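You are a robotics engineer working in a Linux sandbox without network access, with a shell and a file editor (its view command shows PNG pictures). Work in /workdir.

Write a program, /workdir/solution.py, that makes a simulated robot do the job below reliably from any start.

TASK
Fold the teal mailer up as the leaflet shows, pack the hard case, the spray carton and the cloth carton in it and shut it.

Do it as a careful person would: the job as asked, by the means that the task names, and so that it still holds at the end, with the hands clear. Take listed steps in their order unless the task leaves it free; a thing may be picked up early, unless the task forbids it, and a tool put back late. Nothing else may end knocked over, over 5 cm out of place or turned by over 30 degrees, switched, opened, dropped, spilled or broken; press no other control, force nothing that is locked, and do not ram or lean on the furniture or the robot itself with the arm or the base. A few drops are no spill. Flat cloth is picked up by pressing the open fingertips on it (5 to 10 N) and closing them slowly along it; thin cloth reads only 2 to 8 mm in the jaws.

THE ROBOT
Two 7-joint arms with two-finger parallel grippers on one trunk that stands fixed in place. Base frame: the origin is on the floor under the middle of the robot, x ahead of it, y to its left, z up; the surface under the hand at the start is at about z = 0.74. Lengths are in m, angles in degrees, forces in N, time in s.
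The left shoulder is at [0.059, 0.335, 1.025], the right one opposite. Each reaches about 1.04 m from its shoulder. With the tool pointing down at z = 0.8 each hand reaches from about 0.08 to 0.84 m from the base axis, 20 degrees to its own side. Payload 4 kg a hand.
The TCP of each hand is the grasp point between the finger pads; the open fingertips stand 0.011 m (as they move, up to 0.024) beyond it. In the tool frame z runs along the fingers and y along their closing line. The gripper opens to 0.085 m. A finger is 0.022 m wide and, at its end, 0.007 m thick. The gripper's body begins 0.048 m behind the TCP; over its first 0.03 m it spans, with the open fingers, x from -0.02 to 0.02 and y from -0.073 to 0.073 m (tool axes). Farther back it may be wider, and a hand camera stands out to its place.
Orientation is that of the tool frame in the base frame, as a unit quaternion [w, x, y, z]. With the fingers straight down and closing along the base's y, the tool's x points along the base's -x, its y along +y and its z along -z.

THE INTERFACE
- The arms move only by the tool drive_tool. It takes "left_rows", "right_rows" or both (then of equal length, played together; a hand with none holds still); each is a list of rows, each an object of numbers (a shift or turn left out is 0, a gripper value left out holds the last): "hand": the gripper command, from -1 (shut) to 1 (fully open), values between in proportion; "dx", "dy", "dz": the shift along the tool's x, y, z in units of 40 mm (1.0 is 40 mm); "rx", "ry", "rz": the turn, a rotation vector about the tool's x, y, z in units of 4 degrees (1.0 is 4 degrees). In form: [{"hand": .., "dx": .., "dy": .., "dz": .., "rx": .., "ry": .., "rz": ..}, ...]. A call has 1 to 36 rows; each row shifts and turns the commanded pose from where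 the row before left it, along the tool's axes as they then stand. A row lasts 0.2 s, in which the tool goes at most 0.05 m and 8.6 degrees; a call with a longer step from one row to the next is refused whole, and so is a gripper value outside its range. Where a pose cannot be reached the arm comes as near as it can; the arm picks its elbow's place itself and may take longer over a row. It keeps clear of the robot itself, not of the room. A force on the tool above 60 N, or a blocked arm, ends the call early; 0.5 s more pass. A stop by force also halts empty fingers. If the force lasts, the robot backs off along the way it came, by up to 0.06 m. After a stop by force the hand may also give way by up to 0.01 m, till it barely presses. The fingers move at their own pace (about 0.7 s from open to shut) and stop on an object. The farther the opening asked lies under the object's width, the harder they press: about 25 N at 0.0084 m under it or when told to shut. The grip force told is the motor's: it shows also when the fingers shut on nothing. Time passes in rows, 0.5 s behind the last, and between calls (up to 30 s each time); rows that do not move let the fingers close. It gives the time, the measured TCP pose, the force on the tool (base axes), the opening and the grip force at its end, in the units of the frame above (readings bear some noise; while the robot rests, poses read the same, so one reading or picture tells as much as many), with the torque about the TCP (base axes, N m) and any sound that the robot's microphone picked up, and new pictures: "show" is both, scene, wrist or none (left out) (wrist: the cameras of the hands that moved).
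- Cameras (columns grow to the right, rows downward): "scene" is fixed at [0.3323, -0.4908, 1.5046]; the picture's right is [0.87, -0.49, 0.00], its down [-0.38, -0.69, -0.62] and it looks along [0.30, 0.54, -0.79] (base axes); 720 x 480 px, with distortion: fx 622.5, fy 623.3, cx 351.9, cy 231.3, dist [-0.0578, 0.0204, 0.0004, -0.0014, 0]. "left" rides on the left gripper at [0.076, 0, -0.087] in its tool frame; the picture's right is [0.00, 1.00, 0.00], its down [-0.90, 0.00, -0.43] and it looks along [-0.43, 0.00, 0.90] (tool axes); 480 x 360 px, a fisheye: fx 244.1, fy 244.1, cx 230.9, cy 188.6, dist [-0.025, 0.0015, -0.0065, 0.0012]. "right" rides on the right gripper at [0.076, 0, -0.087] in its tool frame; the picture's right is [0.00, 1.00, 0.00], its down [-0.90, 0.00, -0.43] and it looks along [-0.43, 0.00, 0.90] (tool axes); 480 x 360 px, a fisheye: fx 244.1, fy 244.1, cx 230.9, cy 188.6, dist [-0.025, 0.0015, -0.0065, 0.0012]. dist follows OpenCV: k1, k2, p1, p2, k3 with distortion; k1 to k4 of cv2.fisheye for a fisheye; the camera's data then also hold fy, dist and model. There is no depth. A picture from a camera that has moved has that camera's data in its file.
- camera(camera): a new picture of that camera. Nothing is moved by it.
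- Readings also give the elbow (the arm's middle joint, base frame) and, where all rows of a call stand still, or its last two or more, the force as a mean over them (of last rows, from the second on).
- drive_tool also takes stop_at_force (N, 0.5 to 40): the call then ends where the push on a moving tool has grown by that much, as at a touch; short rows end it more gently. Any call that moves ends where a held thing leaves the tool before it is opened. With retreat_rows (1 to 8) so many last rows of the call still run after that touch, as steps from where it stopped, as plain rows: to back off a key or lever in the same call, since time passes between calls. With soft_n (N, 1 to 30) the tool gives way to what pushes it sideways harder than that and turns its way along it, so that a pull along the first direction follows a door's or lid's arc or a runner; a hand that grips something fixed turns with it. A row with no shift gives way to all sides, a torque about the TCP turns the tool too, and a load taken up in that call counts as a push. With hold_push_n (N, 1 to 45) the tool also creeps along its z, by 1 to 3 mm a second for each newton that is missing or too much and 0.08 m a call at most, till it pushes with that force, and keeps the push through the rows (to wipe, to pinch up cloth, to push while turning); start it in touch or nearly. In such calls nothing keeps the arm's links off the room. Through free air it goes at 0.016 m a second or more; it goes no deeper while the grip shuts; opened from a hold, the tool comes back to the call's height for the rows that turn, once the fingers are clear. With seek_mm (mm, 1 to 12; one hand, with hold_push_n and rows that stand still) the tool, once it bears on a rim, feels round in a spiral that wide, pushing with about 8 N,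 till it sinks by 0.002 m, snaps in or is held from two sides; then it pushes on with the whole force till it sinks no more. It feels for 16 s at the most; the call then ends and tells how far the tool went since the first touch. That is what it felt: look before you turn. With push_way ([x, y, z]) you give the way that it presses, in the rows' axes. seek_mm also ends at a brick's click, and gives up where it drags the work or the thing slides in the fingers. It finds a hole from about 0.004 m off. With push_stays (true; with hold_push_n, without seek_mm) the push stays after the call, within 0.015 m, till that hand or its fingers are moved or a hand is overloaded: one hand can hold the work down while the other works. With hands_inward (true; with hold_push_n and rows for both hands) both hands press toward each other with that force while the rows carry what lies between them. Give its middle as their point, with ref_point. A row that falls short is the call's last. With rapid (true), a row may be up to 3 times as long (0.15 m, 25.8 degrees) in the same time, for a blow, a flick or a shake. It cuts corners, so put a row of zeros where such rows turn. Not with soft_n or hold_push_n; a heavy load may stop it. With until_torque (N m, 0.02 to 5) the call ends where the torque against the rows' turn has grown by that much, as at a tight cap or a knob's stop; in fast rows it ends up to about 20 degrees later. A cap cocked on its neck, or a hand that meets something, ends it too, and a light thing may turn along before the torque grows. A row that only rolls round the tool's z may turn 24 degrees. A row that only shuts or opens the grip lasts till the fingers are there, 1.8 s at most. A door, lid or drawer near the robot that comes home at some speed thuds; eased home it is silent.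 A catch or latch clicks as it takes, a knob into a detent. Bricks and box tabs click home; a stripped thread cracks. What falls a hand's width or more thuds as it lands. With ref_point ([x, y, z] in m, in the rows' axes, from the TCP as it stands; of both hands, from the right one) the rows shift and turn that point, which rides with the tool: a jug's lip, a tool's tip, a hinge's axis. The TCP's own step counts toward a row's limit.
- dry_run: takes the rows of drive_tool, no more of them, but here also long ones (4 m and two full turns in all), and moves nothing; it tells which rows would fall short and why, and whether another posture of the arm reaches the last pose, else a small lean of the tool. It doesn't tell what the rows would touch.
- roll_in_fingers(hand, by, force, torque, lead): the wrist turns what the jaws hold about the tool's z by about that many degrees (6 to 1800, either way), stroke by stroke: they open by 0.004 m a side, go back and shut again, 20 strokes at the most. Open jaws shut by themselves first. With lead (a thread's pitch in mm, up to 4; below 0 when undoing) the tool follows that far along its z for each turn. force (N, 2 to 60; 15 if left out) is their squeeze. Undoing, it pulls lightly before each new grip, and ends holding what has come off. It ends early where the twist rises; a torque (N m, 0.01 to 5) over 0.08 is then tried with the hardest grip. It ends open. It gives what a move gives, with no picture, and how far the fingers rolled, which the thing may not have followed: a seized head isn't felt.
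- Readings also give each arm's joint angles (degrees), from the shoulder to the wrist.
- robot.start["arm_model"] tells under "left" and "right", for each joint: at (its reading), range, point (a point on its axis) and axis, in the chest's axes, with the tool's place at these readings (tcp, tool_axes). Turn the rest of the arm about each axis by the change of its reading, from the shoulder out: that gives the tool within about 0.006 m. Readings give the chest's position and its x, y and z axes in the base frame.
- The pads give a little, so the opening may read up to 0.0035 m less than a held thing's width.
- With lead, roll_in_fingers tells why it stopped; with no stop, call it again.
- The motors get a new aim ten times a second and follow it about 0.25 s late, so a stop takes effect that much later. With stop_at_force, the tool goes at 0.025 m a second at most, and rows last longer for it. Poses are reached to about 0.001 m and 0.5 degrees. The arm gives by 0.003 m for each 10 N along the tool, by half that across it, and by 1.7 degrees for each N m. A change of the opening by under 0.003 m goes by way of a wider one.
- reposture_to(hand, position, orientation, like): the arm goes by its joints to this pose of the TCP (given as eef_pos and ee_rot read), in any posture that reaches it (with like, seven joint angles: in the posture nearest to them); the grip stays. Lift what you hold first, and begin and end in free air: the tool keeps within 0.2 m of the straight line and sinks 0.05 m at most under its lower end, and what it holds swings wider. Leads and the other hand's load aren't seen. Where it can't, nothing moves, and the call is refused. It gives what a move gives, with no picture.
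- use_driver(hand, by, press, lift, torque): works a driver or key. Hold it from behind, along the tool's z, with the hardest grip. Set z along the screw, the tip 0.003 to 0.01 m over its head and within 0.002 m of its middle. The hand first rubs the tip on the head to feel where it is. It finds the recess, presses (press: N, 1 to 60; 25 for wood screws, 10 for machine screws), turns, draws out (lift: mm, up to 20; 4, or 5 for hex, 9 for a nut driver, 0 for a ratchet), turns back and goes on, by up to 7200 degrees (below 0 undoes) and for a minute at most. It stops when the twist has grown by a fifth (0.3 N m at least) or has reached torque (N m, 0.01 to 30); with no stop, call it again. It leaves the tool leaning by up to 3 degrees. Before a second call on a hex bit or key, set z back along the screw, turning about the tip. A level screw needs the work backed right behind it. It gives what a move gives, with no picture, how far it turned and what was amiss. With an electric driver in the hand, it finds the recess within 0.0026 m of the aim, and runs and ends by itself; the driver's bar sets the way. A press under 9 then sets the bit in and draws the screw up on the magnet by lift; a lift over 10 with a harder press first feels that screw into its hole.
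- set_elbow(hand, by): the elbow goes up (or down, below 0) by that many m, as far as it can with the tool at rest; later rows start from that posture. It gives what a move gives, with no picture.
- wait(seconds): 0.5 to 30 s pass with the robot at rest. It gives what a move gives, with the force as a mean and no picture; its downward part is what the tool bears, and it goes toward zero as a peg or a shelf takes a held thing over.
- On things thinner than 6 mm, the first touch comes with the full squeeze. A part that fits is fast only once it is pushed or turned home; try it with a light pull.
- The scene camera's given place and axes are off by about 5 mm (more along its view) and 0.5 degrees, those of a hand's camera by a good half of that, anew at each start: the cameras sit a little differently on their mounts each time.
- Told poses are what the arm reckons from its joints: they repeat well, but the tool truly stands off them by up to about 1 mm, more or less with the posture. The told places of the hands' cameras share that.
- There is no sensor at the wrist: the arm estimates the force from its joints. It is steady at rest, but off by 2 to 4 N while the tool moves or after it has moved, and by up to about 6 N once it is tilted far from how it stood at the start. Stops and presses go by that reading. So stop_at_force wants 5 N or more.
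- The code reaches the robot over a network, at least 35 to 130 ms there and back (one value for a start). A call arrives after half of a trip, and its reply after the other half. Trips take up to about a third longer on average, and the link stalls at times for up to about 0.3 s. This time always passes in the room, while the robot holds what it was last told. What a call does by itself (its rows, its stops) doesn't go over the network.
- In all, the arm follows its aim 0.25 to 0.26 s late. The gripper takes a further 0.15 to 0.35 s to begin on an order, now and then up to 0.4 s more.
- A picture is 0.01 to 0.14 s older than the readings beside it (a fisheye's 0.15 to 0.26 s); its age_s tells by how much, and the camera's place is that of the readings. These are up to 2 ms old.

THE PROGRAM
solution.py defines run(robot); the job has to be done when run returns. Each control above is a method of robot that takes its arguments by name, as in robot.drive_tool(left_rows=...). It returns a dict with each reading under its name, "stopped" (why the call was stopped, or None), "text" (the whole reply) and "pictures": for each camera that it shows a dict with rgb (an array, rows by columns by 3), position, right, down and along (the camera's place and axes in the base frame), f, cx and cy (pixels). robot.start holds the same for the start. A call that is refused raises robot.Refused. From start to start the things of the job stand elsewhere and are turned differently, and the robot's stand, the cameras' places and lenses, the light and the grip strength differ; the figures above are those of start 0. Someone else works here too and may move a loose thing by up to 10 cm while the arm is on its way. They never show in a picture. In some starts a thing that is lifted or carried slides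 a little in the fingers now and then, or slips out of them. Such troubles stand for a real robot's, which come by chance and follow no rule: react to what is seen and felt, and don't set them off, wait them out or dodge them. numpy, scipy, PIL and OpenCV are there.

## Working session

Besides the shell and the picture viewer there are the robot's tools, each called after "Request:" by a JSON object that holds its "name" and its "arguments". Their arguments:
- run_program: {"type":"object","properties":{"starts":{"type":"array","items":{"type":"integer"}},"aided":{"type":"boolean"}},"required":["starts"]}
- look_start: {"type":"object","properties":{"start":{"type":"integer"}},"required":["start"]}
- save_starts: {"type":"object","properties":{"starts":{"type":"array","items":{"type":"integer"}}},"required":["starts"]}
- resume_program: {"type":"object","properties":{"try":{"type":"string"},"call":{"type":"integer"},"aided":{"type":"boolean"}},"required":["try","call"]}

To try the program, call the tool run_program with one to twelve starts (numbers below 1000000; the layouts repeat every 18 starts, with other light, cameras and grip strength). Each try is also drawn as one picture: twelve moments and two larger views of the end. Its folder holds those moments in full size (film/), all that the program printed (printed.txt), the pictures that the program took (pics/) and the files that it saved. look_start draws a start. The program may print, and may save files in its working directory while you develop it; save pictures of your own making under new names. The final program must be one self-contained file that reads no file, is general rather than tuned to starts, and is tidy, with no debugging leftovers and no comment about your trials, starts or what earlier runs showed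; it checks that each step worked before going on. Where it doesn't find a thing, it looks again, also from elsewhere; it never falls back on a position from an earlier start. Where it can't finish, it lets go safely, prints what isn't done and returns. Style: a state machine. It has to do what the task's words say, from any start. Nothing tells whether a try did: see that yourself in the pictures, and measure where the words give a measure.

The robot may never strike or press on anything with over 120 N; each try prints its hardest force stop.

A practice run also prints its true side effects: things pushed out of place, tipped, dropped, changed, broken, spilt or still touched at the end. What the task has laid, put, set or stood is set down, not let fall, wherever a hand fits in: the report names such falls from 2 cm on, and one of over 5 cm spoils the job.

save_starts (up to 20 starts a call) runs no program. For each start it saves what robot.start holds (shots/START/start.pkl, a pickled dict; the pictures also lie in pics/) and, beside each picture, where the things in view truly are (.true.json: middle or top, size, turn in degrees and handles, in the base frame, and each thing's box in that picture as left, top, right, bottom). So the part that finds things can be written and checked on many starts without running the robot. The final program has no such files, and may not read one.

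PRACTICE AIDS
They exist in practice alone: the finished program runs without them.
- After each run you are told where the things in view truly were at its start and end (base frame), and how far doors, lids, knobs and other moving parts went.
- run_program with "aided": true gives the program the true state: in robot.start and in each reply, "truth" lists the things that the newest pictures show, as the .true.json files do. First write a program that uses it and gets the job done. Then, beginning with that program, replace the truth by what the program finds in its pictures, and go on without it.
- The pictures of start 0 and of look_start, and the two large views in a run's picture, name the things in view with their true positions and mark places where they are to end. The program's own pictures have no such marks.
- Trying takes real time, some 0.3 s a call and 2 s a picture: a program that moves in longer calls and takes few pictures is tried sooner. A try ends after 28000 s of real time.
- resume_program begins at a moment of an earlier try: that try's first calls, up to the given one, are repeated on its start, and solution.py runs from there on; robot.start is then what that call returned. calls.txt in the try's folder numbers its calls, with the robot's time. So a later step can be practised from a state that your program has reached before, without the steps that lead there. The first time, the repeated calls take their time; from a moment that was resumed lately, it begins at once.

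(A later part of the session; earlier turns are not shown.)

Request:
{"name": "run_program", "arguments": {"starts": [0,1,2,3,4,5,7,8,9,10,16,17], "aided": true}}

```text
start 0: the program ran to its end; ended at 12 s after 5 calls; force stops 0; side effects: none; picture: runs/050_start0/film.png
truly, at the start (base frame, m): teal mailer middle [0.573, 0.109, 0.741], turned 72.0 degrees; hard case middle [0.595, 0.381, 0.757], turned -149.0 degrees; teal mailer inside top [0.569, 0.11, 0.743], turned 72.0 degrees; spray carton middle [0.339, -0.098, 0.751], turned 63.0 degrees; cloth carton middle [0.479, -0.204, 0.749], turned -47.0 degrees; teal mailer left inner wall middle [0.509, -0.085, 0.741], turned to 0.0 degrees (shut 90.0, open 0.0); teal mailer left wall top middle [0.52, -0.052, 0.741], turned to 0.0 degrees (shut 90.0, open 0.0); teal mailer left outer wall middle [0.531, -0.019, 0.741], turned to -0.0 degrees (shut 90.0, open 0.0); teal mailer left front ear middle [0.616, -0.037, 0.741], turned to -0.0 degrees (shut 90.0, open 0.0); teal mailer right back ear middle [0.53, 0.255, 0.741], turned to 0.0 degrees (shut 90.0, open 0.0); teal mailer right lid wing middle [0.443, 0.273, 0.741], turned to 0.0 degrees (shut 90.0, open 0.0); teal mailer back wall middle [0.489, 0.137, 0.741], turned to -0.0 degrees (shut 90.0, open 0.0); teal mailer left back ear middle [0.451, 0.017, 0.741], turned to 0.0 degrees (shut 90.0, open 0.0); teal mailer lid middle [0.407, 0.164, 0.741], turned to -0.0 degrees (shut 90.0, open 0.0); teal mailer right outer wall middle [0.616, 0.237, 0.741], turned to -0.0 degrees (shut 90.0, open 0.0); teal mailer right wall top middle [0.626, 0.27, 0.741], turned to 0.0 degrees (shut 90.0, open 0.0)
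truly, at the end (base frame, m): teal mailer middle [0.573, 0.109, 0.741], turned 72.0 degrees; hard case middle [0.595, 0.381, 0.757], turned -149.0 degrees; teal mailer inside top [0.569, 0.11, 0.743], turned 72.0 degrees; spray carton middle [0.339, -0.098, 0.751], turned 63.0 degrees; cloth carton middle [0.479, -0.204, 0.749], turned -47.0 degrees; teal mailer right back ear middle [0.53, 0.255, 0.741], turned to 0.0 degrees (shut 90.0, open 0.0); teal mailer left inner wall middle [0.509, -0.085, 0.741], turned to 0.0 degrees (shut 90.0, open 0.0); teal mailer right lid wing middle [0.443, 0.273, 0.741], turned to 0.0 degrees (shut 90.0, open 0.0); teal mailer left wall top middle [0.52, -0.052, 0.741], turned to 0.0 degrees (shut 90.0, open 0.0); teal mailer right outer wall middle [0.616, 0.237, 0.741], turned to -0.0 degrees (shut 90.0, open 0.0); teal mailer back wall middle [0.489, 0.137, 0.741], turned to -0.0 degrees (shut 90.0, open 0.0); teal mailer right wall top middle [0.626, 0.27, 0.741], turned to 0.0 degrees (shut 90.0, open 0.0); teal mailer left outer wall middle [0.531, -0.019, 0.741], turned to -0.0 degrees (shut 90.0, open 0.0); teal mailer lid middle [0.407, 0.164, 0.741], turned to -0.0 degrees (shut 90.0, open 0.0); teal mailer right inner wall middle [0.637, 0.303, 0.741], turned to 0.0 degrees (shut 90.0, open 0.0); teal mailer left front ear middle [0.616, -0.037, 0.741], turned to -0.0 degrees (shut 90.0, open 0.0)
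truly, parts that move: teal mailer left inner wall turns from 90 (shut) to 0 (open) degrees: 0 at the start, 0 to 0 on the way, 0 at the end; teal mailer left wall top turns from 90 (shut) to 0 (open) degrees: 0 at the start, 0 to 0 on the way, 0 at the end; teal mailer left outer wall turns from 90 (shut) to 0 (open) degrees: -0 at the start, -0 to -0 on the way, -0 at the end; teal mailer left front ear turns from 90 (shut) to 0 (open) degrees: -0 at the start, -0 to -0 on the way, -0 at the end; teal mailer right back ear turns from 90 (shut) to 0 (open) degrees: 0 at the start, 0 to 0 on the way, 0 at the end; teal mailer right lid wing turns from 90 (shut) to 0 (open) degrees: 0 at the start, 0 to 0 on the way, 0 at the end; teal mailer back wall turns from 90 (shut) to 0 (open) degrees: -0 at the start, -0 to -0 on the way, -0 at the end; teal mailer left back ear turns from 90 (shut) to 0 (open) degrees: 0 at the start, 0 to 0 on the way, 0 at the end

start 1: the program ran to its end; ended at 16 s after 7 calls; force stops 0; side effects: none; picture: runs/050_start1/film.png
truly, at the start (base frame, m): teal mailer middle [0.423, 0.081, 0.741], turned -90.0 degrees; hard case middle [0.364, 0.371, 0.757], turned 36.0 degrees; teal mailer inside top [0.427, 0.081, 0.743], turned -90.0 degrees; spray carton middle [0.346, -0.208, 0.751], turned -154.0 degrees; cloth carton middle [0.519, -0.213, 0.749], turned -80.0 degrees; worn wheel middle [0.528, -0.345, 0.754], turned -50.0 degrees; teal mailer left inner wall middle [0.424, 0.285, 0.741], turned to 0.0 degrees (shut 90.0, open 0.0); teal mailer left wall top middle [0.424, 0.25, 0.741], turned to 0.0 degrees (shut 90.0, open 0.0); teal mailer left outer wall middle [0.424, 0.216, 0.741], turned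 to -0.0 degrees (shut 90.0, open 0.0); teal mailer right inner wall middle [0.423, -0.124, 0.741], turned to 0.0 degrees (shut 90.0, open 0.0); teal mailer left back ear middle [0.51, 0.205, 0.741], turned to 0.0 degrees (shut 90.0, open 0.0); hand nut middle [0.473, -0.49, 0.878], turned -90.0 degrees; clamp flange middle [0.473, -0.49, 0.859], turned -90.0 degrees; teal mailer right wall top middle [0.423, -0.089, 0.741], turned to 0.0 degrees (shut 90.0, open 0.0); teal mailer right back ear middle [0.51, -0.045, 0.741], turned to 0.0 degrees (shut 90.0, open 0.0); new wheel middle [0.473, -0.49, 0.84], turned -90.0 degrees
truly, at the end (base frame, m): teal mailer middle [0.423, 0.081, 0.741], turned -90.0 degrees; hard case middle [0.364, 0.371, 0.757], turned 36.0 degrees; teal mailer inside top [0.427, 0.081, 0.743], turned -90.0 degrees; spray carton middle [0.346, -0.208, 0.751], turned -154.0 degrees; cloth carton middle [0.519, -0.213, 0.749], turned -80.0 degrees; teal mailer left back ear middle [0.51, 0.205, 0.741], turned to 0.0 degrees (shut 90.0, open 0.0); teal mailer left wall top middle [0.424, 0.25, 0.741], turned to 0.0 degrees (shut 90.0, open 0.0); teal mailer right inner wall middle [0.423, -0.124, 0.741], turned to 0.0 degrees (shut 90.0, open 0.0); teal mailer left outer wall middle [0.424, 0.216, 0.741], turned to -0.0 degrees (shut 90.0, open 0.0); teal mailer left lid wing middle [0.599, 0.195, 0.741], turned to 0.0 degrees (shut 90.0, open 0.0); teal mailer right back ear middle [0.51, -0.045, 0.741], turned to 0.0 degrees (shut 90.0, open 0.0); teal mailer left inner wall middle [0.424, 0.285, 0.741], turned to 0.0 degrees (shut 90.0, open 0.0); teal mailer right wall top middle [0.423, -0.089, 0.741], turned to 0.0 degrees (shut 90.0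, open 0.0); teal mailer right outer wall middle [0.423, -0.054, 0.741], turned to -0.0 degrees (shut 90.0, open 0.0); teal mailer right lid wing middle [0.598, -0.035, 0.741], turned to 0.0 degrees (shut 90.0, open 0.0); teal mailer back wall middle [0.512, 0.08, 0.741], turned to -0.0 degrees (shut 90.0, open 0.0)
truly, parts that move: teal mailer left inner wall turns from 90 (shut) to 0 (open) degrees: 0 at the start, 0 to 0 on the way, 0 at the end; teal mailer left wall top turns from 90 (shut) to 0 (open) degrees: 0 at the start, 0 to 0 on the way, 0 at the end; teal mailer left outer wall turns from 90 (shut) to 0 (open) degrees: -0 at the start, -0 to -0 on the way, -0 at the end; teal mailer right inner wall turns from 90 (shut) to 0 (open) degrees: 0 at the start, 0 to 0 on the way, 0 at the end; teal mailer left back ear turns from 90 (shut) to 0 (open) degrees: 0 at the start, 0 to 0 on the way, 0 at the end; teal mailer right wall top turns from 90 (shut) to 0 (open) degrees: 0 at the start, 0 to 0 on the way, 0 at the end; teal mailer right back ear turns from 90 (shut) to 0 (open) degrees: 0 at the start, 0 to 0 on the way, 0 at the end; teal mailer right lid wing turns from 90 (shut) to 0 (open) degrees: 0 at the start, 0 to 0 on the way, 0 at the end

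start 2: the program ran to its end; ended at 27 s after 9 calls; force stops 0; side effects: none; picture: runs/050_start2/film.png
truly, at the start (base frame, m): teal mailer middle [0.383, 0.068, 0.741], turned -86.0 degrees; hard case middle [0.609, 0.383, 0.757], turned -149.0 degrees; teal mailer inside top [0.387, 0.068, 0.743], turned -86.0 degrees; spray carton middle [0.363, -0.259, 0.751], turned 55.0 degrees; cloth carton middle [0.557, -0.214, 0.749], turned 37.0 degrees; hand nut middle [0.523, -0.49, 0.878], turned -90.0 degrees; worn wheel middle [0.578, -0.345, 0.754], turned -50.0 degrees; clamp flange middle [0.523, -0.49, 0.859], turned -90.0 degrees; new wheel middle [0.523, -0.49, 0.84], turned -90.0 degrees; polishing wheel middle [0.523, -0.49, 0.812], turned -90.0 degrees; teal mailer left lid wing middle [0.55, 0.194, 0.741], turned to 0.0 degrees (shut 90.0, open 0.0); teal mailer right inner wall middle [0.396, -0.136, 0.741], turned to 0.0 degrees (shut 90.0, open 0.0); teal mailer left back ear middle [0.462, 0.198, 0.741], turned to 0.0 degrees (shut 90.0, open 0.0); roughing wheel middle [0.523, -0.49, 0.784], turned -90.0 degrees; teal mailer right wall top middle [0.394, -0.101, 0.741], turned to 0.0 degrees (shut 90.0, open 0.0); teal mailer right back ear middle [0.478, -0.051, 0.741], turned to 0.0 degrees (shut 90.0, open 0.0)
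truly, at the end (base frame, m): teal mailer middle [0.383, 0.068, 0.741], turned -86.0 degrees; hard case middle [0.609, 0.383, 0.757], turned -149.0 degrees; teal mailer inside top [0.387, 0.068, 0.743], turned -86.0 degrees; spray carton middle [0.363, -0.259, 0.751], turned 55.0 degrees; cloth carton middle [0.557, -0.214, 0.749], turned 37.0 degrees; teal mailer left lid wing middle [0.55, 0.194, 0.741], turned to 0.0 degrees (shut 90.0, open 0.0); teal mailer left back ear middle [0.462, 0.198, 0.741], turned to 0.0 degrees (shut 90.0, open 0.0); teal mailer right back ear middle [0.478, -0.051, 0.741], turned to 0.0 degrees (shut 90.0, open 0.0); teal mailer right lid wing middle [0.565, -0.036, 0.741], turned to 0.0 degrees (shut 90.0, open 0.0); teal mailer right inner wall middle [0.396, -0.136, 0.741], turned to 0.0 degrees (shut 90.0, open 0.0); teal mailer right wall top middle [0.394, -0.101, 0.741], turned to 0.0 degrees (shut 90.0, open 0.0); teal mailer left wall top middle [0.373, 0.238, 0.741], turned to 0.0 degrees (shut 90.0, open 0.0); teal mailer right outer wall middle [0.392, -0.067, 0.741], turned to -0.0 degrees (shut 90.0, open 0.0); teal mailer left outer wall middle [0.375, 0.203, 0.741], turned to -0.0 degrees (shut 90.0, open 0.0); teal mailer left inner wall middle [0.37, 0.272, 0.741], turned to 0.0 degrees (shut 90.0, open 0.0); teal mailer lid middle [0.557, 0.079, 0.741], turned to -0.0 degrees (shut 90.0, open 0.0)
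truly, parts that move: teal mailer left lid wing turns from 90 (shut) to 0 (open) degrees: 0 at the start, 0 to 0 on the way, 0 at the end; teal mailer right inner wall turns from 90 (shut) to 0 (open) degrees: 0 at the start, 0 to 0 on the way, 0 at the end; teal mailer left back ear turns from 90 (shut) to 0 (open) degrees: 0 at the start, 0 to 0 on the way, 0 at the end; teal mailer right wall top turns from 90 (shut) to 0 (open) degrees: 0 at the start, 0 to 0 on the way, 0 at the end; teal mailer right back ear turns from 90 (shut) to 0 (open) degrees: 0 at the start, 0 to 0 on the way, 0 at the end; teal mailer right lid wing turns from 90 (shut) to 0 (open) degrees: 0 at the start, 0 to 0 on the way, 0 at the end; teal mailer right outer wall turns from 90 (shut) to 0 (open) degrees: -0 at the start, -0 to -0 on the way, -0 at the end; teal mailer left inner wall turns from 90 (shut) to 0 (open) degrees: 0 at the start, 0 to 0 on the way, 0 at the end

start 3: the program ran to its end; ended at 16 s after 7 calls; force stops 0; side effects: none; picture: runs/050_start3/film.png
truly, at the start (base frame, m): teal mailer middle [0.494, 0.117, 0.741], turned -51.0 degrees; hard case middle [0.627, 0.423, 0.757], turned 153.0 degrees; teal mailer inside top [0.497, 0.12, 0.743], turned -51.0 degrees; spray carton middle [0.616, -0.168, 0.751], turned -138.0 degrees; cloth carton middle [0.487, -0.201, 0.749], turned 77.0 degrees; teal mailer right front ear middle [0.505, -0.034, 0.741], turned to -0.0 degrees (shut 90.0, open 0.0); teal mailer right inner wall middle [0.623, -0.041, 0.741], turned to 0.0 degrees (shut 90.0, open 0.0); teal mailer right wall top middle [0.601, -0.015, 0.741], turned to 0.0 degrees (shut 90.0, open 0.0); teal mailer right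 outer wall middle [0.579, 0.013, 0.741], turned to -0.0 degrees (shut 90.0, open 0.0); worn wheel middle [0.628, -0.295, 0.754], turned -50.0 degrees; hand nut middle [0.573, -0.44, 0.878], turned -90.0 degrees; teal mailer front wall middle [0.426, 0.062, 0.741], turned to 0.0 degrees (shut 90.0, open 0.0); clamp flange middle [0.573, -0.44, 0.859], turned -90.0 degrees; new wheel middle [0.573, -0.44, 0.84], turned -90.0 degrees; teal mailer right back ear middle [0.64, 0.075, 0.741], turned to 0.0 degrees (shut 90.0, open 0.0); teal mailer left back ear middle [0.482, 0.269, 0.741], turned to 0.0 degrees (shut 90.0, open 0.0)
truly, at the end (base frame, m): teal mailer middle [0.494, 0.117, 0.741], turned -51.0 degrees; hard case middle [0.627, 0.423, 0.757], turned 153.0 degrees; teal mailer inside top [0.497, 0.12, 0.743], turned -51.0 degrees; spray carton middle [0.616, -0.168, 0.751], turned -138.0 degrees; cloth carton middle [0.487, -0.201, 0.749], turned 77.0 degrees; teal mailer left back ear middle [0.482, 0.269, 0.741], turned to 0.0 degrees (shut 90.0, open 0.0); teal mailer back wall middle [0.562, 0.173, 0.741], turned to -0.0 degrees (shut 90.0, open 0.0); teal mailer left lid wing middle [0.556, 0.317, 0.741], turned to 0.0 degrees (shut 90.0, open 0.0); teal mailer right front ear middle [0.505, -0.034, 0.741], turned to -0.0 degrees (shut 90.0, open 0.0); teal mailer left outer wall middle [0.408, 0.222, 0.741], turned to -0.0 degrees (shut 90.0, open 0.0); teal mailer lid middle [0.629, 0.227, 0.741], turned to -0.0 degrees (shut 90.0, open 0.0); teal mailer left wall top middle [0.386, 0.249, 0.741], turned to -0.0 degrees (shut 90.0, open 0.0); hand nut middle [0.573, -0.44, 0.878], turned -90.0 degrees; teal mailer right inner wall middle [0.623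, -0.041, 0.741], turned to 0.0 degrees (shut 90.0, open 0.0); teal mailer right wall top middle [0.601, -0.015, 0.741], turned to 0.0 degrees (shut 90.0, open 0.0); teal mailer left inner wall middle [0.365, 0.275, 0.741], turned to 0.0 degrees (shut 90.0, open 0.0)
truly, parts that move: teal mailer right front ear turns from 90 (shut) to 0 (open) degrees: -0 at the start, -0 to -0 on the way, -0 at the end; teal mailer right inner wall turns from 90 (shut) to 0 (open) degrees: 0 at the start, 0 to 0 on the way, 0 at the end; teal mailer right wall top turns from 90 (shut) to 0 (open) degrees: 0 at the start, 0 to 0 on the way, 0 at the end; teal mailer right outer wall turns from 90 (shut) to 0 (open) degrees: -0 at the start, -0 to -0 on the way, -0 at the end; teal mailer front wall turns from 90 (shut) to 0 (open) degrees: 0 at the start, 0 to 0 on the way, 0 at the end; teal mailer right back ear turns from 90 (shut) to 0 (open) degrees: 0 at the start, 0 to 0 on the way, 0 at the end; teal mailer left back ear turns from 90 (shut) to 0 (open) degrees: 0 at the start, 0 to 0 on the way, 0 at the end; teal mailer left lid wing turns from 90 (shut) to 0 (open) degrees: 0 at the start, 0 to 0 on the way, 0 at the end

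start 4: the program ran to its end; ended at 12 s after 5 calls; force stops 0; side effects: none; picture: runs/050_start4/film.png
truly, at the start (base frame, m): teal mailer middle [0.486, 0.003, 0.741], turned 53.0 degrees; hard case middle [0.612, 0.363, 0.757], turned -33.0 degrees; teal mailer inside top [0.483, 0.005, 0.743], turned 53.0 degrees; spray carton middle [0.53, -0.212, 0.751], turned -151.0 degrees; cloth carton middle [0.372, -0.318, 0.749], turned 177.0 degrees; teal mailer right back ear middle [0.493, 0.155, 0.741], turned to 0.0 degrees (shut 90.0, open 0.0); teal mailer right outer wall middle [0.568, 0.11, 0.741], turned to -0.0 degrees (shut 90.0, open 0.0); teal mailer right wall top middle [0.589, 0.138, 0.741], turned to 0.0 degrees (shut 90.0, open 0.0); teal mailer right inner wall middle [0.61, 0.165, 0.741], turned to 0.0 degrees (shut 90.0, open 0.0); teal mailer right lid wing middle [0.417, 0.201, 0.741], turned to 0.0 degrees (shut 90.0, open 0.0); teal mailer back wall middle [0.416, 0.056, 0.741], turned to -0.0 degrees (shut 90.0, open 0.0); teal mailer right front ear middle [0.631, 0.05, 0.741], turned to -0.0 degrees (shut 90.0, open 0.0); teal mailer lid middle [0.348, 0.109, 0.741], turned to -0.0 degrees (shut 90.0, open 0.0); teal mailer front wall middle [0.556, -0.05, 0.741], turned to 0.0 degrees (shut 90.0, open 0.0); teal mailer tuck flap middle [0.282, 0.159, 0.741], turned to -0.0 degrees (shut 90.0, open 0.0); teal mailer left inner wall middle [0.363, -0.159, 0.741], turned to 0.0 degrees (shut 90.0, open 0.0)
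truly, at the end (base frame, m): teal mailer middle [0.486, 0.003, 0.741], turned 53.0 degrees; hard case middle [0.612, 0.363, 0.757], turned -33.0 degrees; teal mailer inside top [0.483, 0.005, 0.743], turned 53.0 degrees; spray carton middle [0.53, -0.212, 0.751], turned -151.0 degrees; cloth carton middle [0.372, -0.318, 0.749], turned 177.0 degrees; teal mailer left front ear middle [0.479, -0.149, 0.741], turned to -0.0 degrees (shut 90.0, open 0.0); teal mailer right back ear middle [0.493, 0.155, 0.741], turned to 0.0 degrees (shut 90.0, open 0.0); teal mailer front wall middle [0.556, -0.05, 0.741], turned to 0.0 degrees (shut 90.0, open 0.0); teal mailer right lid wing middle [0.417, 0.201, 0.741], turned to 0.0 degrees (shut 90.0, open 0.0); teal mailer left outer wall middle [0.404, -0.104, 0.741], turned to -0.0 degrees (shut 90.0, open 0.0); teal mailer right inner wall middle [0.61, 0.165, 0.741], turned to 0.0 degrees (shut 90.0, open 0.0); teal mailer right wall top middle [0.589, 0.138, 0.741], turned to 0.0 degrees (shut 90.0, open 0.0); teal mailer left wall top middle [0.383, -0.132, 0.741], turned to 0.0 degrees (shut 90.0, open 0.0); teal mailer right outer wall middle [0.568, 0.11, 0.741], turned to -0.0 degrees (shut 90.0, open 0.0); teal mailer left inner wall middle [0.363, -0.159, 0.741], turned to 0.0 degrees (shut 90.0, open 0.0); teal mailer left back ear middle [0.342, -0.044, 0.741], turned to 0.0 degrees (shut 90.0, open 0.0)
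truly, parts that move: teal mailer right back ear turns from 90 (shut) to 0 (open) degrees: 0 at the start, 0 to 0 on the way, 0 at the end; teal mailer right outer wall turns from 90 (shut) to 0 (open) degrees: -0 at the start, -0 to -0 on the way, -0 at the end; teal mailer right wall top turns from 90 (shut) to 0 (open) degrees: 0 at the start, 0 to 0 on the way, 0 at the end; teal mailer right inner wall turns from 90 (shut) to 0 (open) degrees: 0 at the start, 0 to 0 on the way, 0 at the end; teal mailer right lid wing turns from 90 (shut) to 0 (open) degrees: 0 at the start, 0 to 0 on the way, 0 at the end; teal mailer back wall turns from 90 (shut) to 0 (open) degrees: -0 at the start, -0 to -0 on the way, -0 at the end; teal mailer right front ear turns from 90 (shut) to 0 (open) degrees: -0 at the start, -0 to -0 on the way, -0 at the end; teal mailer lid turns from 90 (shut) to 0 (open) degrees: -0 at the start, -0 to -0 on the way, -0 at the end

start 5: the program ran to its end; ended at 12 s after 5 calls; force stops 0; side effects: none; picture: runs/050_start5/film.png
truly, at the start (base frame, m): teal mailer middle [0.579, 0.064, 0.741], turned -109.0 degrees; hard case middle [0.646, 0.354, 0.757], turned 2.0 degrees; teal mailer inside top [0.583, 0.063, 0.743], turned -109.0 degrees; spray carton middle [0.446, -0.168, 0.751], turned -41.0 degrees; cloth carton middle [0.551, -0.232, 0.749], turned -42.0 degrees; teal mailer left front ear middle [0.538, 0.21, 0.741], turned to -0.0 degrees (shut 90.0, open 0.0); teal mailer left outer wall middle [0.623, 0.192, 0.741], turned to -0.0 degrees (shut 90.0, open 0.0); teal mailer front wall middle [0.496, 0.093, 0.741], turned to 0.0 degrees (shut 90.0, open 0.0); teal mailer left wall top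 middle [0.635, 0.224, 0.741], turned to 0.0 degrees (shut 90.0, open 0.0); teal mailer right inner wall middle [0.513, -0.129, 0.741], turned to 0.0 degrees (shut 90.0, open 0.0); teal mailer left inner wall middle [0.646, 0.257, 0.741], turned to 0.0 degrees (shut 90.0, open 0.0); teal mailer right wall top middle [0.524, -0.097, 0.741], turned to 0.0 degrees (shut 90.0, open 0.0); teal mailer right front ear middle [0.457, -0.026, 0.741], turned to -0.0 degrees (shut 90.0, open 0.0); teal mailer right outer wall middle [0.535, -0.064, 0.741], turned to -0.0 degrees (shut 90.0, open 0.0); teal mailer left back ear middle [0.702, 0.154, 0.741], turned to 0.0 degrees (shut 90.0, open 0.0); teal mailer right back ear middle [0.62, -0.082, 0.741], turned to 0.0 degrees (shut 90.0, open 0.0)
truly, at the end (base frame, m): teal mailer middle [0.579, 0.064, 0.741], turned -109.0 degrees; hard case middle [0.646, 0.354, 0.757], turned 2.0 degrees; teal mailer inside top [0.583, 0.063, 0.743], turned -109.0 degrees; spray carton middle [0.446, -0.168, 0.751], turned -41.0 degrees; cloth carton middle [0.551, -0.232, 0.749], turned -42.0 degrees; teal mailer right inner wall middle [0.513, -0.129, 0.741], turned to 0.0 degrees (shut 90.0, open 0.0); teal mailer left front ear middle [0.538, 0.21, 0.741], turned to -0.0 degrees (shut 90.0, open 0.0); teal mailer right wall top middle [0.524, -0.097, 0.741], turned to 0.0 degrees (shut 90.0, open 0.0); teal mailer right outer wall middle [0.535, -0.064, 0.741], turned to -0.0 degrees (shut 90.0, open 0.0); teal mailer left outer wall middle [0.623, 0.192, 0.741], turned to -0.0 degrees (shut 90.0, open 0.0); teal mailer left wall top middle [0.635, 0.224, 0.741], turned to 0.0 degrees (shut 90.0, open 0.0); teal mailer right back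 ear middle [0.62, -0.082, 0.741], turned to 0.0 degrees (shut 90.0, open 0.0); teal mailer right front ear middle [0.457, -0.026, 0.741], turned to -0.0 degrees (shut 90.0, open 0.0); teal mailer left inner wall middle [0.646, 0.257, 0.741], turned to 0.0 degrees (shut 90.0, open 0.0); teal mailer front wall middle [0.496, 0.093, 0.741], turned to 0.0 degrees (shut 90.0, open 0.0); teal mailer right lid wing middle [0.707, -0.102, 0.741], turned to 0.0 degrees (shut 90.0, open 0.0)
truly, parts that move: teal mailer left front ear turns from 90 (shut) to 0 (open) degrees: -0 at the start, -0 to -0 on the way, -0 at the end; teal mailer left outer wall turns from 90 (shut) to 0 (open) degrees: -0 at the start, -0 to -0 on the way, -0 at the end; teal mailer front wall turns from 90 (shut) to 0 (open) degrees: 0 at the start, 0 to 0 on the way, 0 at the end; teal mailer left wall top turns from 90 (shut) to 0 (open) degrees: 0 at the start, 0 to 0 on the way, 0 at the end; teal mailer right inner wall turns from 90 (shut) to 0 (open) degrees: 0 at the start, 0 to 0 on the way, 0 at the end; teal mailer left inner wall turns from 90 (shut) to 0 (open) degrees: 0 at the start, 0 to 0 on the way, 0 at the end; teal mailer right wall top turns from 90 (shut) to 0 (open) degrees: 0 at the start, 0 to 0 on the way, 0 at the end; teal mailer right front ear turns from 90 (shut) to 0 (open) degrees: -0 at the start, -0 to -0 on the way, -0 at the end

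start 7: the program ran to its end; ended at 12 s after 5 calls; force stops 0; side effects: none; picture: runs/050_start7/film.png
truly, at the start (base frame, m): teal mailer middle [0.474, 0.089, 0.741], turned -112.0 degrees; hard case middle [0.426, 0.402, 0.757], turned 154.0 degrees; teal mailer inside top [0.477, 0.087, 0.743], turned -112.0 degrees; spray carton middle [0.365, -0.214, 0.751], turned -115.0 degrees; cloth carton middle [0.684, -0.164, 0.749], turned 111.0 degrees; teal mailer right back ear middle [0.508, -0.059, 0.741], turned to 0.0 degrees (shut 90.0, open 0.0); teal mailer right lid wing middle [0.594, -0.083, 0.741], turned to 0.0 degrees (shut 90.0, open 0.0); teal mailer right inner wall middle [0.398, -0.101, 0.741], turned to 0.0 degrees (shut 90.0, open 0.0); teal mailer left front ear middle [0.439, 0.237, 0.741], turned to -0.0 degrees (shut 90.0, open 0.0); teal mailer right wall top middle [0.411, -0.069, 0.741], turned to 0.0 degrees (shut 90.0, open 0.0); teal mailer left wall top middle [0.536, 0.247, 0.741], turned to 0.0 degrees (shut 90.0, open 0.0); teal mailer left outer wall middle [0.523, 0.214, 0.741], turned to -0.0 degrees (shut 90.0, open 0.0); teal mailer left inner wall middle [0.549, 0.279, 0.741], turned to 0.0 degrees (shut 90.0, open 0.0); teal mailer right outer wall middle [0.424, -0.037, 0.741], turned to -0.0 degrees (shut 90.0, open 0.0); worn wheel middle [0.578, -0.345, 0.754], turned -50.0 degrees; hand nut middle [0.523, -0.49, 0.878], turned -90.0 degrees
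truly, at the end (base frame, m): teal mailer middle [0.474, 0.089, 0.741], turned -112.0 degrees; hard case middle [0.426, 0.402, 0.757], turned 154.0 degrees; teal mailer inside top [0.477, 0.087, 0.743], turned -112.0 degrees; spray carton middle [0.365, -0.214, 0.751], turned -115.0 degrees; cloth carton middle [0.684, -0.164, 0.749], turned 111.0 degrees; teal mailer left wall top middle [0.536, 0.247, 0.741], turned to 0.0 degrees (shut 90.0, open 0.0); teal mailer left outer wall middle [0.523, 0.214, 0.741], turned to -0.0 degrees (shut 90.0, open 0.0); teal mailer left inner wall middle [0.549, 0.279, 0.741], turned to 0.0 degrees (shut 90.0, open 0.0); teal mailer left front ear middle [0.439, 0.237, 0.741], turned to -0.0 degrees (shut 90.0, open 0.0); teal mailer right back ear middle [0.508, -0.059, 0.741], turned to 0.0 degrees (shut 90.0, open 0.0); teal mailer right lid wing middle [0.594, -0.083, 0.741], turned to 0.0 degrees (shut 90.0, open 0.0); teal mailer left back ear middle [0.6, 0.173, 0.741], turned to 0.0 degrees (shut 90.0, open 0.0); teal mailer right inner wall middle [0.398, -0.101, 0.741], turned to 0.0 degrees (shut 90.0, open 0.0); teal mailer right wall top middle [0.411, -0.069, 0.741], turned to 0.0 degrees (shut 90.0, open 0.0); teal mailer right outer wall middle [0.424, -0.037, 0.741], turned to -0.0 degrees (shut 90.0, open 0.0); teal mailer front wall middle [0.392, 0.121, 0.741], turned to 0.0 degrees (shut 90.0, open 0.0)
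truly, parts that move: teal mailer right back ear turns from 90 (shut) to 0 (open) degrees: 0 at the start, 0 to 0 on the way, 0 at the end; teal mailer right lid wing turns from 90 (shut) to 0 (open) degrees: 0 at the start, 0 to 0 on the way, 0 at the end; teal mailer right inner wall turns from 90 (shut) to 0 (open) degrees: 0 at the start, 0 to 0 on the way, 0 at the end; teal mailer left front ear turns from 90 (shut) to 0 (open) degrees: -0 at the start, -0 to -0 on the way, -0 at the end; teal mailer right wall top turns from 90 (shut) to 0 (open) degrees: 0 at the start, 0 to 0 on the way, 0 at the end; teal mailer left wall top turns from 90 (shut) to 0 (open) degrees: 0 at the start, 0 to 0 on the way, 0 at the end; teal mailer left outer wall turns from 90 (shut) to 0 (open) degrees: -0 at the start, -0 to -0 on the way, -0 at the end; teal mailer left inner wall turns from 90 (shut) to 0 (open) degrees: 0 at the start, 0 to 0 on the way, 0 at the end

start 8: the program ran to its end; ended at 12 s after 5 calls; force stops 0; side effects: none; picture: runs/050_start8/film.png
truly, at the start (base frame, m): teal mailer middle [0.54, 0.03, 0.741], turned 85.0 degrees; hard case middle [0.524, 0.355, 0.757], turned -43.0 degrees; teal mailer inside top [0.536, 0.03, 0.743], turned 85.0 degrees; spray carton middle [0.367, -0.225, 0.751], turned -17.0 degrees; cloth carton middle [0.38, -0.148, 0.749], turned 149.0 degrees; teal mailer left back ear middle [0.443, -0.087, 0.741], turned to 0.0 degrees (shut 90.0, open 0.0); teal mailer left wall top middle [0.526, -0.139, 0.741], turned to 0.0 degrees (shut 90.0, open 0.0); teal mailer left inner wall middle [0.523, -0.173, 0.741], turned to 0.0 degrees (shut 90.0, open 0.0); teal mailer left outer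 wall middle [0.529, -0.105, 0.741], turned to -0.0 degrees (shut 90.0, open 0.0); teal mailer right back ear middle [0.465, 0.162, 0.741], turned to 0.0 degrees (shut 90.0, open 0.0); teal mailer left lid wing middle [0.356, -0.07, 0.741], turned to 0.0 degrees (shut 90.0, open 0.0); teal mailer right lid wing middle [0.376, 0.16, 0.741], turned to 0.0 degrees (shut 90.0, open 0.0); teal mailer back wall middle [0.452, 0.037, 0.741], turned to -0.0 degrees (shut 90.0, open 0.0); teal mailer right outer wall middle [0.552, 0.164, 0.741], turned to -0.0 degrees (shut 90.0, open 0.0); teal mailer lid middle [0.366, 0.045, 0.741], turned to -0.0 degrees (shut 90.0, open 0.0); teal mailer right wall top middle [0.555, 0.199, 0.741], turned to 0.0 degrees (shut 90.0, open 0.0)
truly, at the end (base frame, m): teal mailer middle [0.54, 0.03, 0.741], turned 85.0 degrees; hard case middle [0.524, 0.355, 0.757], turned -43.0 degrees; teal mailer inside top [0.536, 0.03, 0.743], turned 85.0 degrees; spray carton middle [0.367, -0.225, 0.751], turned -17.0 degrees; cloth carton middle [0.38, -0.148, 0.749], turned 149.0 degrees; teal mailer left wall top middle [0.526, -0.139, 0.741], turned to 0.0 degrees (shut 90.0, open 0.0); teal mailer right inner wall middle [0.558, 0.233, 0.741], turned to 0.0 degrees (shut 90.0, open 0.0); teal mailer left inner wall middle [0.523, -0.173, 0.741], turned to 0.0 degrees (shut 90.0, open 0.0); teal mailer left outer wall middle [0.529, -0.105, 0.741], turned to -0.0 degrees (shut 90.0, open 0.0); teal mailer right wall top middle [0.555, 0.199, 0.741], turned to 0.0 degrees (shut 90.0, open 0.0); teal mailer right outer wall middle [0.552, 0.164, 0.741], turned to -0.0 degrees (shut 90.0, open 0.0); teal mailer right back ear middle [0.465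, 0.162, 0.741], turned to 0.0 degrees (shut 90.0, open 0.0); teal mailer left back ear middle [0.443, -0.087, 0.741], turned to 0.0 degrees (shut 90.0, open 0.0); teal mailer left front ear middle [0.616, -0.102, 0.741], turned to -0.0 degrees (shut 90.0, open 0.0); teal mailer right front ear middle [0.637, 0.147, 0.741], turned to -0.0 degrees (shut 90.0, open 0.0); teal mailer right lid wing middle [0.376, 0.16, 0.741], turned to 0.0 degrees (shut 90.0, open 0.0)
truly, parts that move: teal mailer left back ear turns from 90 (shut) to 0 (open) degrees: 0 at the start, 0 to 0 on the way, 0 at the end; teal mailer left wall top turns from 90 (shut) to 0 (open) degrees: 0 at the start, 0 to 0 on the way, 0 at the end; teal mailer left inner wall turns from 90 (shut) to 0 (open) degrees: 0 at the start, 0 to 0 on the way, 0 at the end; teal mailer left outer wall turns from 90 (shut) to 0 (open) degrees: -0 at the start, -0 to -0 on the way, -0 at the end; teal mailer right back ear turns from 90 (shut) to 0 (open) degrees: 0 at the start, 0 to 0 on the way, 0 at the end; teal mailer left lid wing turns from 90 (shut) to 0 (open) degrees: 0 at the start, 0 to 0 on the way, 0 at the end; teal mailer right lid wing turns from 90 (shut) to 0 (open) degrees: 0 at the start, 0 to 0 on the way, 0 at the end; teal mailer back wall turns from 90 (shut) to 0 (open) degrees: -0 at the start, -0 to -0 on the way, -0 at the end

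start 9: the program ran to its end; ended at 23 s after 7 calls; force stops 0; side effects: none; picture: runs/050_start9/film.png
truly, at the start (base frame, m): teal mailer middle [0.539, 0.206, 0.741], turned -159.0 degrees; hard case middle [0.518, 0.518, 0.757], turned 21.0 degrees; teal mailer inside top [0.541, 0.202, 0.743], turned -159.0 degrees; spray carton middle [0.483, -0.116, 0.751], turned -82.0 degrees; cloth carton middle [0.494, -0.235, 0.749], turned 20.0 degrees; teal mailer right lid wing middle [0.494, 0.002, 0.741], turned to 0.0 degrees (shut 90.0, open 0.0); hand nut middle [0.573, -0.39, 0.878], turned -90.0 degrees; clamp flange middle [0.573, -0.39, 0.859], turned -90.0 degrees; teal mailer right back ear middle [0.453, 0.08, 0.741], turned to 0.0 degrees (shut 90.0, open 0.0); teal mailer tuck flap middle [0.631, -0.034, 0.741], turned to -0.0 degrees (shut 90.0, open 0.0); teal mailer front wall middle [0.508, 0.288, 0.741], turned to 0.0 degrees (shut 90.0, open 0.0); new wheel middle [0.573, -0.39, 0.84], turned -90.0 degrees; worn wheel middle [0.628, -0.245, 0.754], turned -50.0 degrees; teal mailer left front ear middle [0.625, 0.332, 0.741], turned to -0.0 degrees (shut 90.0, open 0.0); teal mailer lid middle [0.601, 0.043, 0.741], turned to -0.0 degrees (shut 90.0, open 0.0); polishing wheel middle [0.573, -0.39, 0.812], turned -90.0 degrees
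truly, at the end (base frame, m): teal mailer middle [0.539, 0.206, 0.741], turned -159.0 degrees; hard case middle [0.518, 0.518, 0.757], turned 21.0 degrees; teal mailer inside top [0.541, 0.202, 0.743], turned -159.0 degrees; spray carton middle [0.483, -0.116, 0.751], turned -82.0 degrees; cloth carton middle [0.494, -0.235, 0.749], turned 20.0 degrees; hand nut middle [0.573, -0.39, 0.878], turned -90.0 degrees; clamp flange middle [0.573, -0.39, 0.859], turned -90.0 degrees; teal mailer front wall middle [0.508, 0.288, 0.741], turned to 0.0 degrees (shut 90.0, open 0.0); new wheel middle [0.573, -0.39, 0.84], turned -90.0 degrees; teal mailer right front ear middle [0.391, 0.242, 0.741], turned to -0.0 degrees (shut 90.0, open 0.0); teal mailer back wall middle [0.571, 0.124, 0.741], turned to -0.0 degrees (shut 90.0, open 0.0); teal mailer right outer wall middle [0.413, 0.158, 0.741], turned to -0.0 degrees (shut 90.0, open 0.0); worn wheel middle [0.628, -0.245, 0.754], turned -50.0 degrees; teal mailer right lid wing middle [0.494, 0.002, 0.741], turned to 0.0 degrees (shut 90.0, open 0.0); teal mailer left front ear middle [0.625, 0.332, 0.741], turned to -0.0 degrees (shut 90.0, open 0.0); teal mailer left outer wall middle [0.665, 0.254, 0.741], turned to -0.0 degrees (shut 90.0, open 0.0)
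truly, parts that move: teal mailer right lid wing turns from 90 (shut) to 0 (open) degrees: 0 at the start, 0 to 0 on the way, 0 at the end; teal mailer right back ear turns from 90 (shut) to 0 (open) degrees: 0 at the start, 0 to 0 on the way, 0 at the end; teal mailer tuck flap turns from 90 (shut) to 0 (open) degrees: -0 at the start, -0 to -0 on the way, -0 at the end; teal mailer front wall turns from 90 (shut) to 0 (open) degrees: 0 at the start, 0 to 0 on the way, 0 at the end; teal mailer left front ear turns from 90 (shut) to 0 (open) degrees: -0 at the start, -0 to -0 on the way, -0 at the end; teal mailer lid turns from 90 (shut) to 0 (open) degrees: -0 at the start, -0 to -0 on the way, -0 at the end; teal mailer right front ear turns from 90 (shut) to 0 (open) degrees: -0 at the start, -0 to -0 on the way, -0 at the end; teal mailer right outer wall turns from 90 (shut) to 0 (open) degrees: -0 at the start, -0 to -0 on the way, -0 at the end

start 10: the program ran to its end; ended at 12 s after 5 calls; force stops 0; side effects: none; picture: runs/050_start10/film.png
truly, at the start (base frame, m): teal mailer middle [0.321, 0.066, 0.741], turned -90.0 degrees; hard case middle [0.456, 0.385, 0.757], turned -30.0 degrees; teal mailer inside top [0.325, 0.066, 0.743], turned -90.0 degrees; spray carton middle [0.386, -0.3, 0.751], turned 152.0 degrees; cloth carton middle [0.566, -0.203, 0.749], turned 58.0 degrees; teal mailer left lid wing middle [0.496, 0.182, 0.741], turned to 0.0 degrees (shut 90.0, open 0.0); teal mailer left back ear middle [0.407, 0.191, 0.741], turned to 0.0 degrees (shut 90.0, open 0.0); teal mailer lid middle [0.496, 0.067, 0.741], turned to -0.0 degrees (shut 90.0, open 0.0); teal mailer tuck flap middle [0.579, 0.067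, 0.741], turned to -0.0 degrees (shut 90.0, open 0.0); worn wheel middle [0.528, -0.345, 0.754], turned -50.0 degrees; teal mailer back wall middle [0.41, 0.066, 0.741], turned to -0.0 degrees (shut 90.0, open 0.0); teal mailer right lid wing middle [0.497, -0.049, 0.741], turned to 0.0 degrees (shut 90.0, open 0.0); teal mailer left outer wall middle [0.321, 0.201, 0.741], turned to -0.0 degrees (shut 90.0, open 0.0); teal mailer left wall top middle [0.32, 0.236, 0.741], turned to 0.0 degrees (shut 90.0, open 0.0); teal mailer right back ear middle [0.409, -0.059, 0.741], turned to 0.0 degrees (shut 90.0, open 0.0); hand nut middle [0.473, -0.49, 0.878], turned -90.0 degrees
truly, at the end (base frame, m): teal mailer middle [0.321, 0.066, 0.741], turned -90.0 degrees; hard case middle [0.456, 0.385, 0.757], turned -30.0 degrees; teal mailer inside top [0.325, 0.066, 0.743], turned -90.0 degrees; spray carton middle [0.386, -0.3, 0.751], turned 152.0 degrees; cloth carton middle [0.566, -0.203, 0.749], turned 58.0 degrees; teal mailer left lid wing middle [0.496, 0.182, 0.741], turned to 0.0 degrees (shut 90.0, open 0.0); teal mailer right lid wing middle [0.497, -0.049, 0.741], turned to 0.0 degrees (shut 90.0, open 0.0); teal mailer left back ear middle [0.407, 0.191, 0.741], turned to 0.0 degrees (shut 90.0, open 0.0); teal mailer right back ear middle [0.409, -0.059, 0.741], turned to 0.0 degrees (shut 90.0, open 0.0); teal mailer lid middle [0.496, 0.067, 0.741], turned to -0.0 degrees (shut 90.0, open 0.0); teal mailer tuck flap middle [0.579, 0.067, 0.741], turned to -0.0 degrees (shut 90.0, open 0.0); teal mailer right inner wall middle [0.323, -0.138, 0.741], turned to 0.0 degrees (shut 90.0, open 0.0); worn wheel middle [0.528, -0.345, 0.754], turned -50.0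 degrees; teal mailer left wall top middle [0.32, 0.236, 0.741], turned to 0.0 degrees (shut 90.0, open 0.0); teal mailer right wall top middle [0.322, -0.104, 0.741], turned to 0.0 degrees (shut 90.0, open 0.0); teal mailer left inner wall middle [0.32, 0.27, 0.741], turned to 0.0 degrees (shut 90.0, open 0.0)
truly, parts that move: teal mailer left lid wing turns from 90 (shut) to 0 (open) degrees: 0 at the start, 0 to 0 on the way, 0 at the end; teal mailer left back ear turns from 90 (shut) to 0 (open) degrees: 0 at the start, 0 to 0 on the way, 0 at the end; teal mailer lid turns from 90 (shut) to 0 (open) degrees: -0 at the start, -0 to -0 on the way, -0 at the end; teal mailer tuck flap turns from 90 (shut) to 0 (open) degrees: -0 at the start, -0 to -0 on the way, -0 at the end; teal mailer back wall turns from 90 (shut) to 0 (open) degrees: -0 at the start, -0 to -0 on the way, -0 at the end; teal mailer right lid wing turns from 90 (shut) to 0 (open) degrees: 0 at the start, 0 to 0 on the way, 0 at the end; teal mailer left outer wall turns from 90 (shut) to 0 (open) degrees: -0 at the start, -0 to -0 on the way, -0 at the end; teal mailer left wall top turns from 90 (shut) to 0 (open) degrees: 0 at the start, 0 to 0 on the way, 0 at the end

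start 16: the program ran to its end; ended at 16 s after 7 calls; force stops 0; side effects: none; picture: runs/050_start16/film.png
truly, at the start (base frame, m): teal mailer middle [0.515, 0.161, 0.741], turned 143.0 degrees; hard case middle [0.468, 0.368, 0.757], turned 6.0 degrees; teal mailer inside top [0.513, 0.158, 0.743], turned 143.0 degrees; spray carton middle [0.383, -0.205, 0.751], turned -109.0 degrees; cloth carton middle [0.503, -0.199, 0.749], turned -42.0 degrees; teal mailer left lid wing middle [0.504, -0.048, 0.741], turned to 0.0 degrees (shut 90.0, open 0.0); teal mailer right front ear middle [0.466, 0.305, 0.741], turned to -0.0 degrees (shut 90.0, open 0.0); teal mailer right outer wall middle [0.407, 0.241, 0.741], turned to -0.0 degrees (shut 90.0, open 0.0); teal mailer front wall middle [0.567, 0.232, 0.741], turned to 0.0 degrees (shut 90.0, open 0.0); teal mailer tuck flap middle [0.362, -0.046, 0.741], turned to -0.0 degrees (shut 90.0, open 0.0); teal mailer right wall top middle [0.379, 0.262, 0.741], turned to 0.0 degrees (shut 90.0, open 0.0); teal mailer lid middle [0.411, 0.021, 0.741], turned to -0.0 degrees (shut 90.0, open 0.0); teal mailer right inner wall middle [0.351, 0.283, 0.741], turned to 0.0 degrees (shut 90.0, open 0.0); teal mailer right back ear middle [0.363, 0.166, 0.741], turned to 0.0 degrees (shut 90.0, open 0.0); teal mailer left back ear middle [0.564, 0.017, 0.741], turned to 0.0 degrees (shut 90.0, open 0.0); teal mailer back wall middle [0.463, 0.09, 0.741], turned to -0.0 degrees (shut 90.0, open 0.0)
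truly, at the end (base frame, m): teal mailer middle [0.515, 0.161, 0.741], turned 143.0 degrees; hard case middle [0.468, 0.368, 0.757], turned 6.0 degrees; teal mailer inside top [0.513, 0.158, 0.743], turned 143.0 degrees; spray carton middle [0.383, -0.205, 0.751], turned -109.0 degrees; cloth carton middle [0.503, -0.199, 0.749], turned -42.0 degrees; teal mailer front wall middle [0.567, 0.232, 0.741], turned to 0.0 degrees (shut 90.0, open 0.0); teal mailer right front ear middle [0.466, 0.305, 0.741], turned to -0.0 degrees (shut 90.0, open 0.0); teal mailer left lid wing middle [0.504, -0.048, 0.741], turned to 0.0 degrees (shut 90.0, open 0.0); teal mailer right outer wall middle [0.407, 0.241, 0.741], turned to -0.0 degrees (shut 90.0, open 0.0); teal mailer right wall top middle [0.379, 0.262, 0.741], turned to 0.0 degrees (shut 90.0, open 0.0); teal mailer back wall middle [0.463, 0.09, 0.741], turned to -0.0 degrees (shut 90.0, open 0.0); teal mailer left back ear middle [0.564, 0.017, 0.741], turned to 0.0 degrees (shut 90.0, open 0.0); teal mailer right back ear middle [0.363, 0.166, 0.741], turned to 0.0 degrees (shut 90.0, open 0.0); teal mailer right inner wall middle [0.351, 0.283, 0.741], turned to 0.0 degrees (shut 90.0, open 0.0); teal mailer left front ear middle [0.667, 0.156, 0.741], turned to -0.0 degrees (shut 90.0, open 0.0); teal mailer tuck flap middle [0.362, -0.046, 0.741], turned to -0.0 degrees (shut 90.0, open 0.0)
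truly, parts that move: teal mailer left lid wing turns from 90 (shut) to 0 (open) degrees: 0 at the start, 0 to 0 on the way, 0 at the end; teal mailer right front ear turns from 90 (shut) to 0 (open) degrees: -0 at the start, -0 to -0 on the way, -0 at the end; teal mailer right outer wall turns from 90 (shut) to 0 (open) degrees: -0 at the start, -0 to -0 on the way, -0 at the end; teal mailer front wall turns from 90 (shut) to 0 (open) degrees: 0 at the start, 0 to 0 on the way, 0 at the end; teal mailer tuck flap turns from 90 (shut) to 0 (open) degrees: -0 at the start, -0 to -0 on the way, -0 at the end; teal mailer right wall top turns from 90 (shut) to 0 (open) degrees: 0 at the start, 0 to 0 on the way, 0 at the end; teal mailer lid turns from 90 (shut) to 0 (open) degrees: -0 at the start, -0 to -0 on the way, -0 at the end; teal mailer right inner wall turns from 90 (shut) to 0 (open) degrees: 0 at the start, 0 to 0 on the way, 0 at the end

start 17: the program ran to its end; ended at 17 s after 7 calls; force stops 0; side effects: none; picture: runs/050_start17/film.png
truly, at the start (base frame, m): teal mailer middle [0.615, 0.119, 0.741], turned 72.0 degrees; hard case middle [0.48, 0.388, 0.757], turned 149.0 degrees; teal mailer inside top [0.611, 0.12, 0.743], turned 72.0 degrees; spray carton middle [0.44, -0.133, 0.751], turned 76.0 degrees; cloth carton middle [0.475, -0.269, 0.749], turned 27.0 degrees; teal mailer right lid wing middle [0.484, 0.282, 0.741], turned to 0.0 degrees (shut 90.0, open 0.0); teal mailer right back ear middle [0.571, 0.264, 0.741], turned to 0.0 degrees (shut 90.0, open 0.0); teal mailer lid middle [0.449, 0.172, 0.741], turned to -0.0 degrees (shut 90.0, open 0.0); teal mailer tuck flap middle [0.37, 0.197, 0.741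], turned to -0.0 degrees (shut 90.0, open 0.0); teal mailer left inner wall middle [0.553, -0.075, 0.741], turned to 0.0 degrees (shut 90.0, open 0.0); hand nut middle [0.573, -0.44, 0.878], turned -90.0 degrees; teal mailer left wall top middle [0.564, -0.043, 0.741], turned to 0.0 degrees (shut 90.0, open 0.0); teal mailer back wall middle [0.531, 0.146, 0.741], turned to -0.0 degrees (shut 90.0, open 0.0); clamp flange middle [0.573, -0.44, 0.859], turned -90.0 degrees; teal mailer left back ear middle [0.495, 0.026, 0.741], turned to 0.0 degrees (shut 90.0, open 0.0); teal mailer left outer wall middle [0.574, -0.01, 0.741], turned to -0.0 degrees (shut 90.0, open 0.0)
truly, at the end (base frame, m): teal mailer middle [0.615, 0.119, 0.741], turned 72.0 degrees; hard case middle [0.48, 0.388, 0.757], turned 149.0 degrees; teal mailer inside top [0.611, 0.12, 0.743], turned 72.0 degrees; spray carton middle [0.44, -0.133, 0.751], turned 76.0 degrees; cloth carton middle [0.475, -0.269, 0.749], turned 27.0 degrees; teal mailer right lid wing middle [0.484, 0.282, 0.741], turned to 0.0 degrees (shut 90.0, open 0.0); teal mailer right back ear middle [0.571, 0.264, 0.741], turned to 0.0 degrees (shut 90.0, open 0.0); teal mailer left inner wall middle [0.553, -0.075, 0.741], turned to 0.0 degrees (shut 90.0, open 0.0); teal mailer lid middle [0.449, 0.172, 0.741], turned to -0.0 degrees (shut 90.0, open 0.0); teal mailer back wall middle [0.531, 0.146, 0.741], turned to -0.0 degrees (shut 90.0, open 0.0); teal mailer left wall top middle [0.564, -0.043, 0.741], turned to 0.0 degrees (shut 90.0, open 0.0); hand nut middle [0.573, -0.44, 0.878], turned -90.0 degrees; teal mailer right outer wall middle [0.656, 0.248, 0.741], turned to -0.0 degrees (shut 90.0, open 0.0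); teal mailer left outer wall middle [0.574, -0.01, 0.741], turned to -0.0 degrees (shut 90.0, open 0.0); teal mailer tuck flap middle [0.37, 0.197, 0.741], turned to -0.0 degrees (shut 90.0, open 0.0); teal mailer right wall top middle [0.667, 0.281, 0.741], turned to 0.0 degrees (shut 90.0, open 0.0)
truly, parts that move: teal mailer right lid wing turns from 90 (shut) to 0 (open) degrees: 0 at the start, 0 to 0 on the way, 0 at the end; teal mailer right back ear turns from 90 (shut) to 0 (open) degrees: 0 at the start, 0 to 0 on the way, 0 at the end; teal mailer lid turns from 90 (shut) to 0 (open) degrees: -0 at the start, -0 to -0 on the way, -0 at the end; teal mailer tuck flap turns from 90 (shut) to 0 (open) degrees: -0 at the start, -0 to -0 on the way, -0 at the end; teal mailer left inner wall turns from 90 (shut) to 0 (open) degrees: 0 at the start, 0 to 0 on the way, 0 at the end; teal mailer left wall top turns from 90 (shut) to 0 (open) degrees: 0 at the start, 0 to 0 on the way, 0 at the end; teal mailer back wall turns from 90 (shut) to 0 (open) degrees: -0 at the start, -0 to -0 on the way, -0 at the end; teal mailer left back ear turns from 90 (shut) to 0 (open) degrees: 0 at the start, 0 to 0 on the way, 0 at the end
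```

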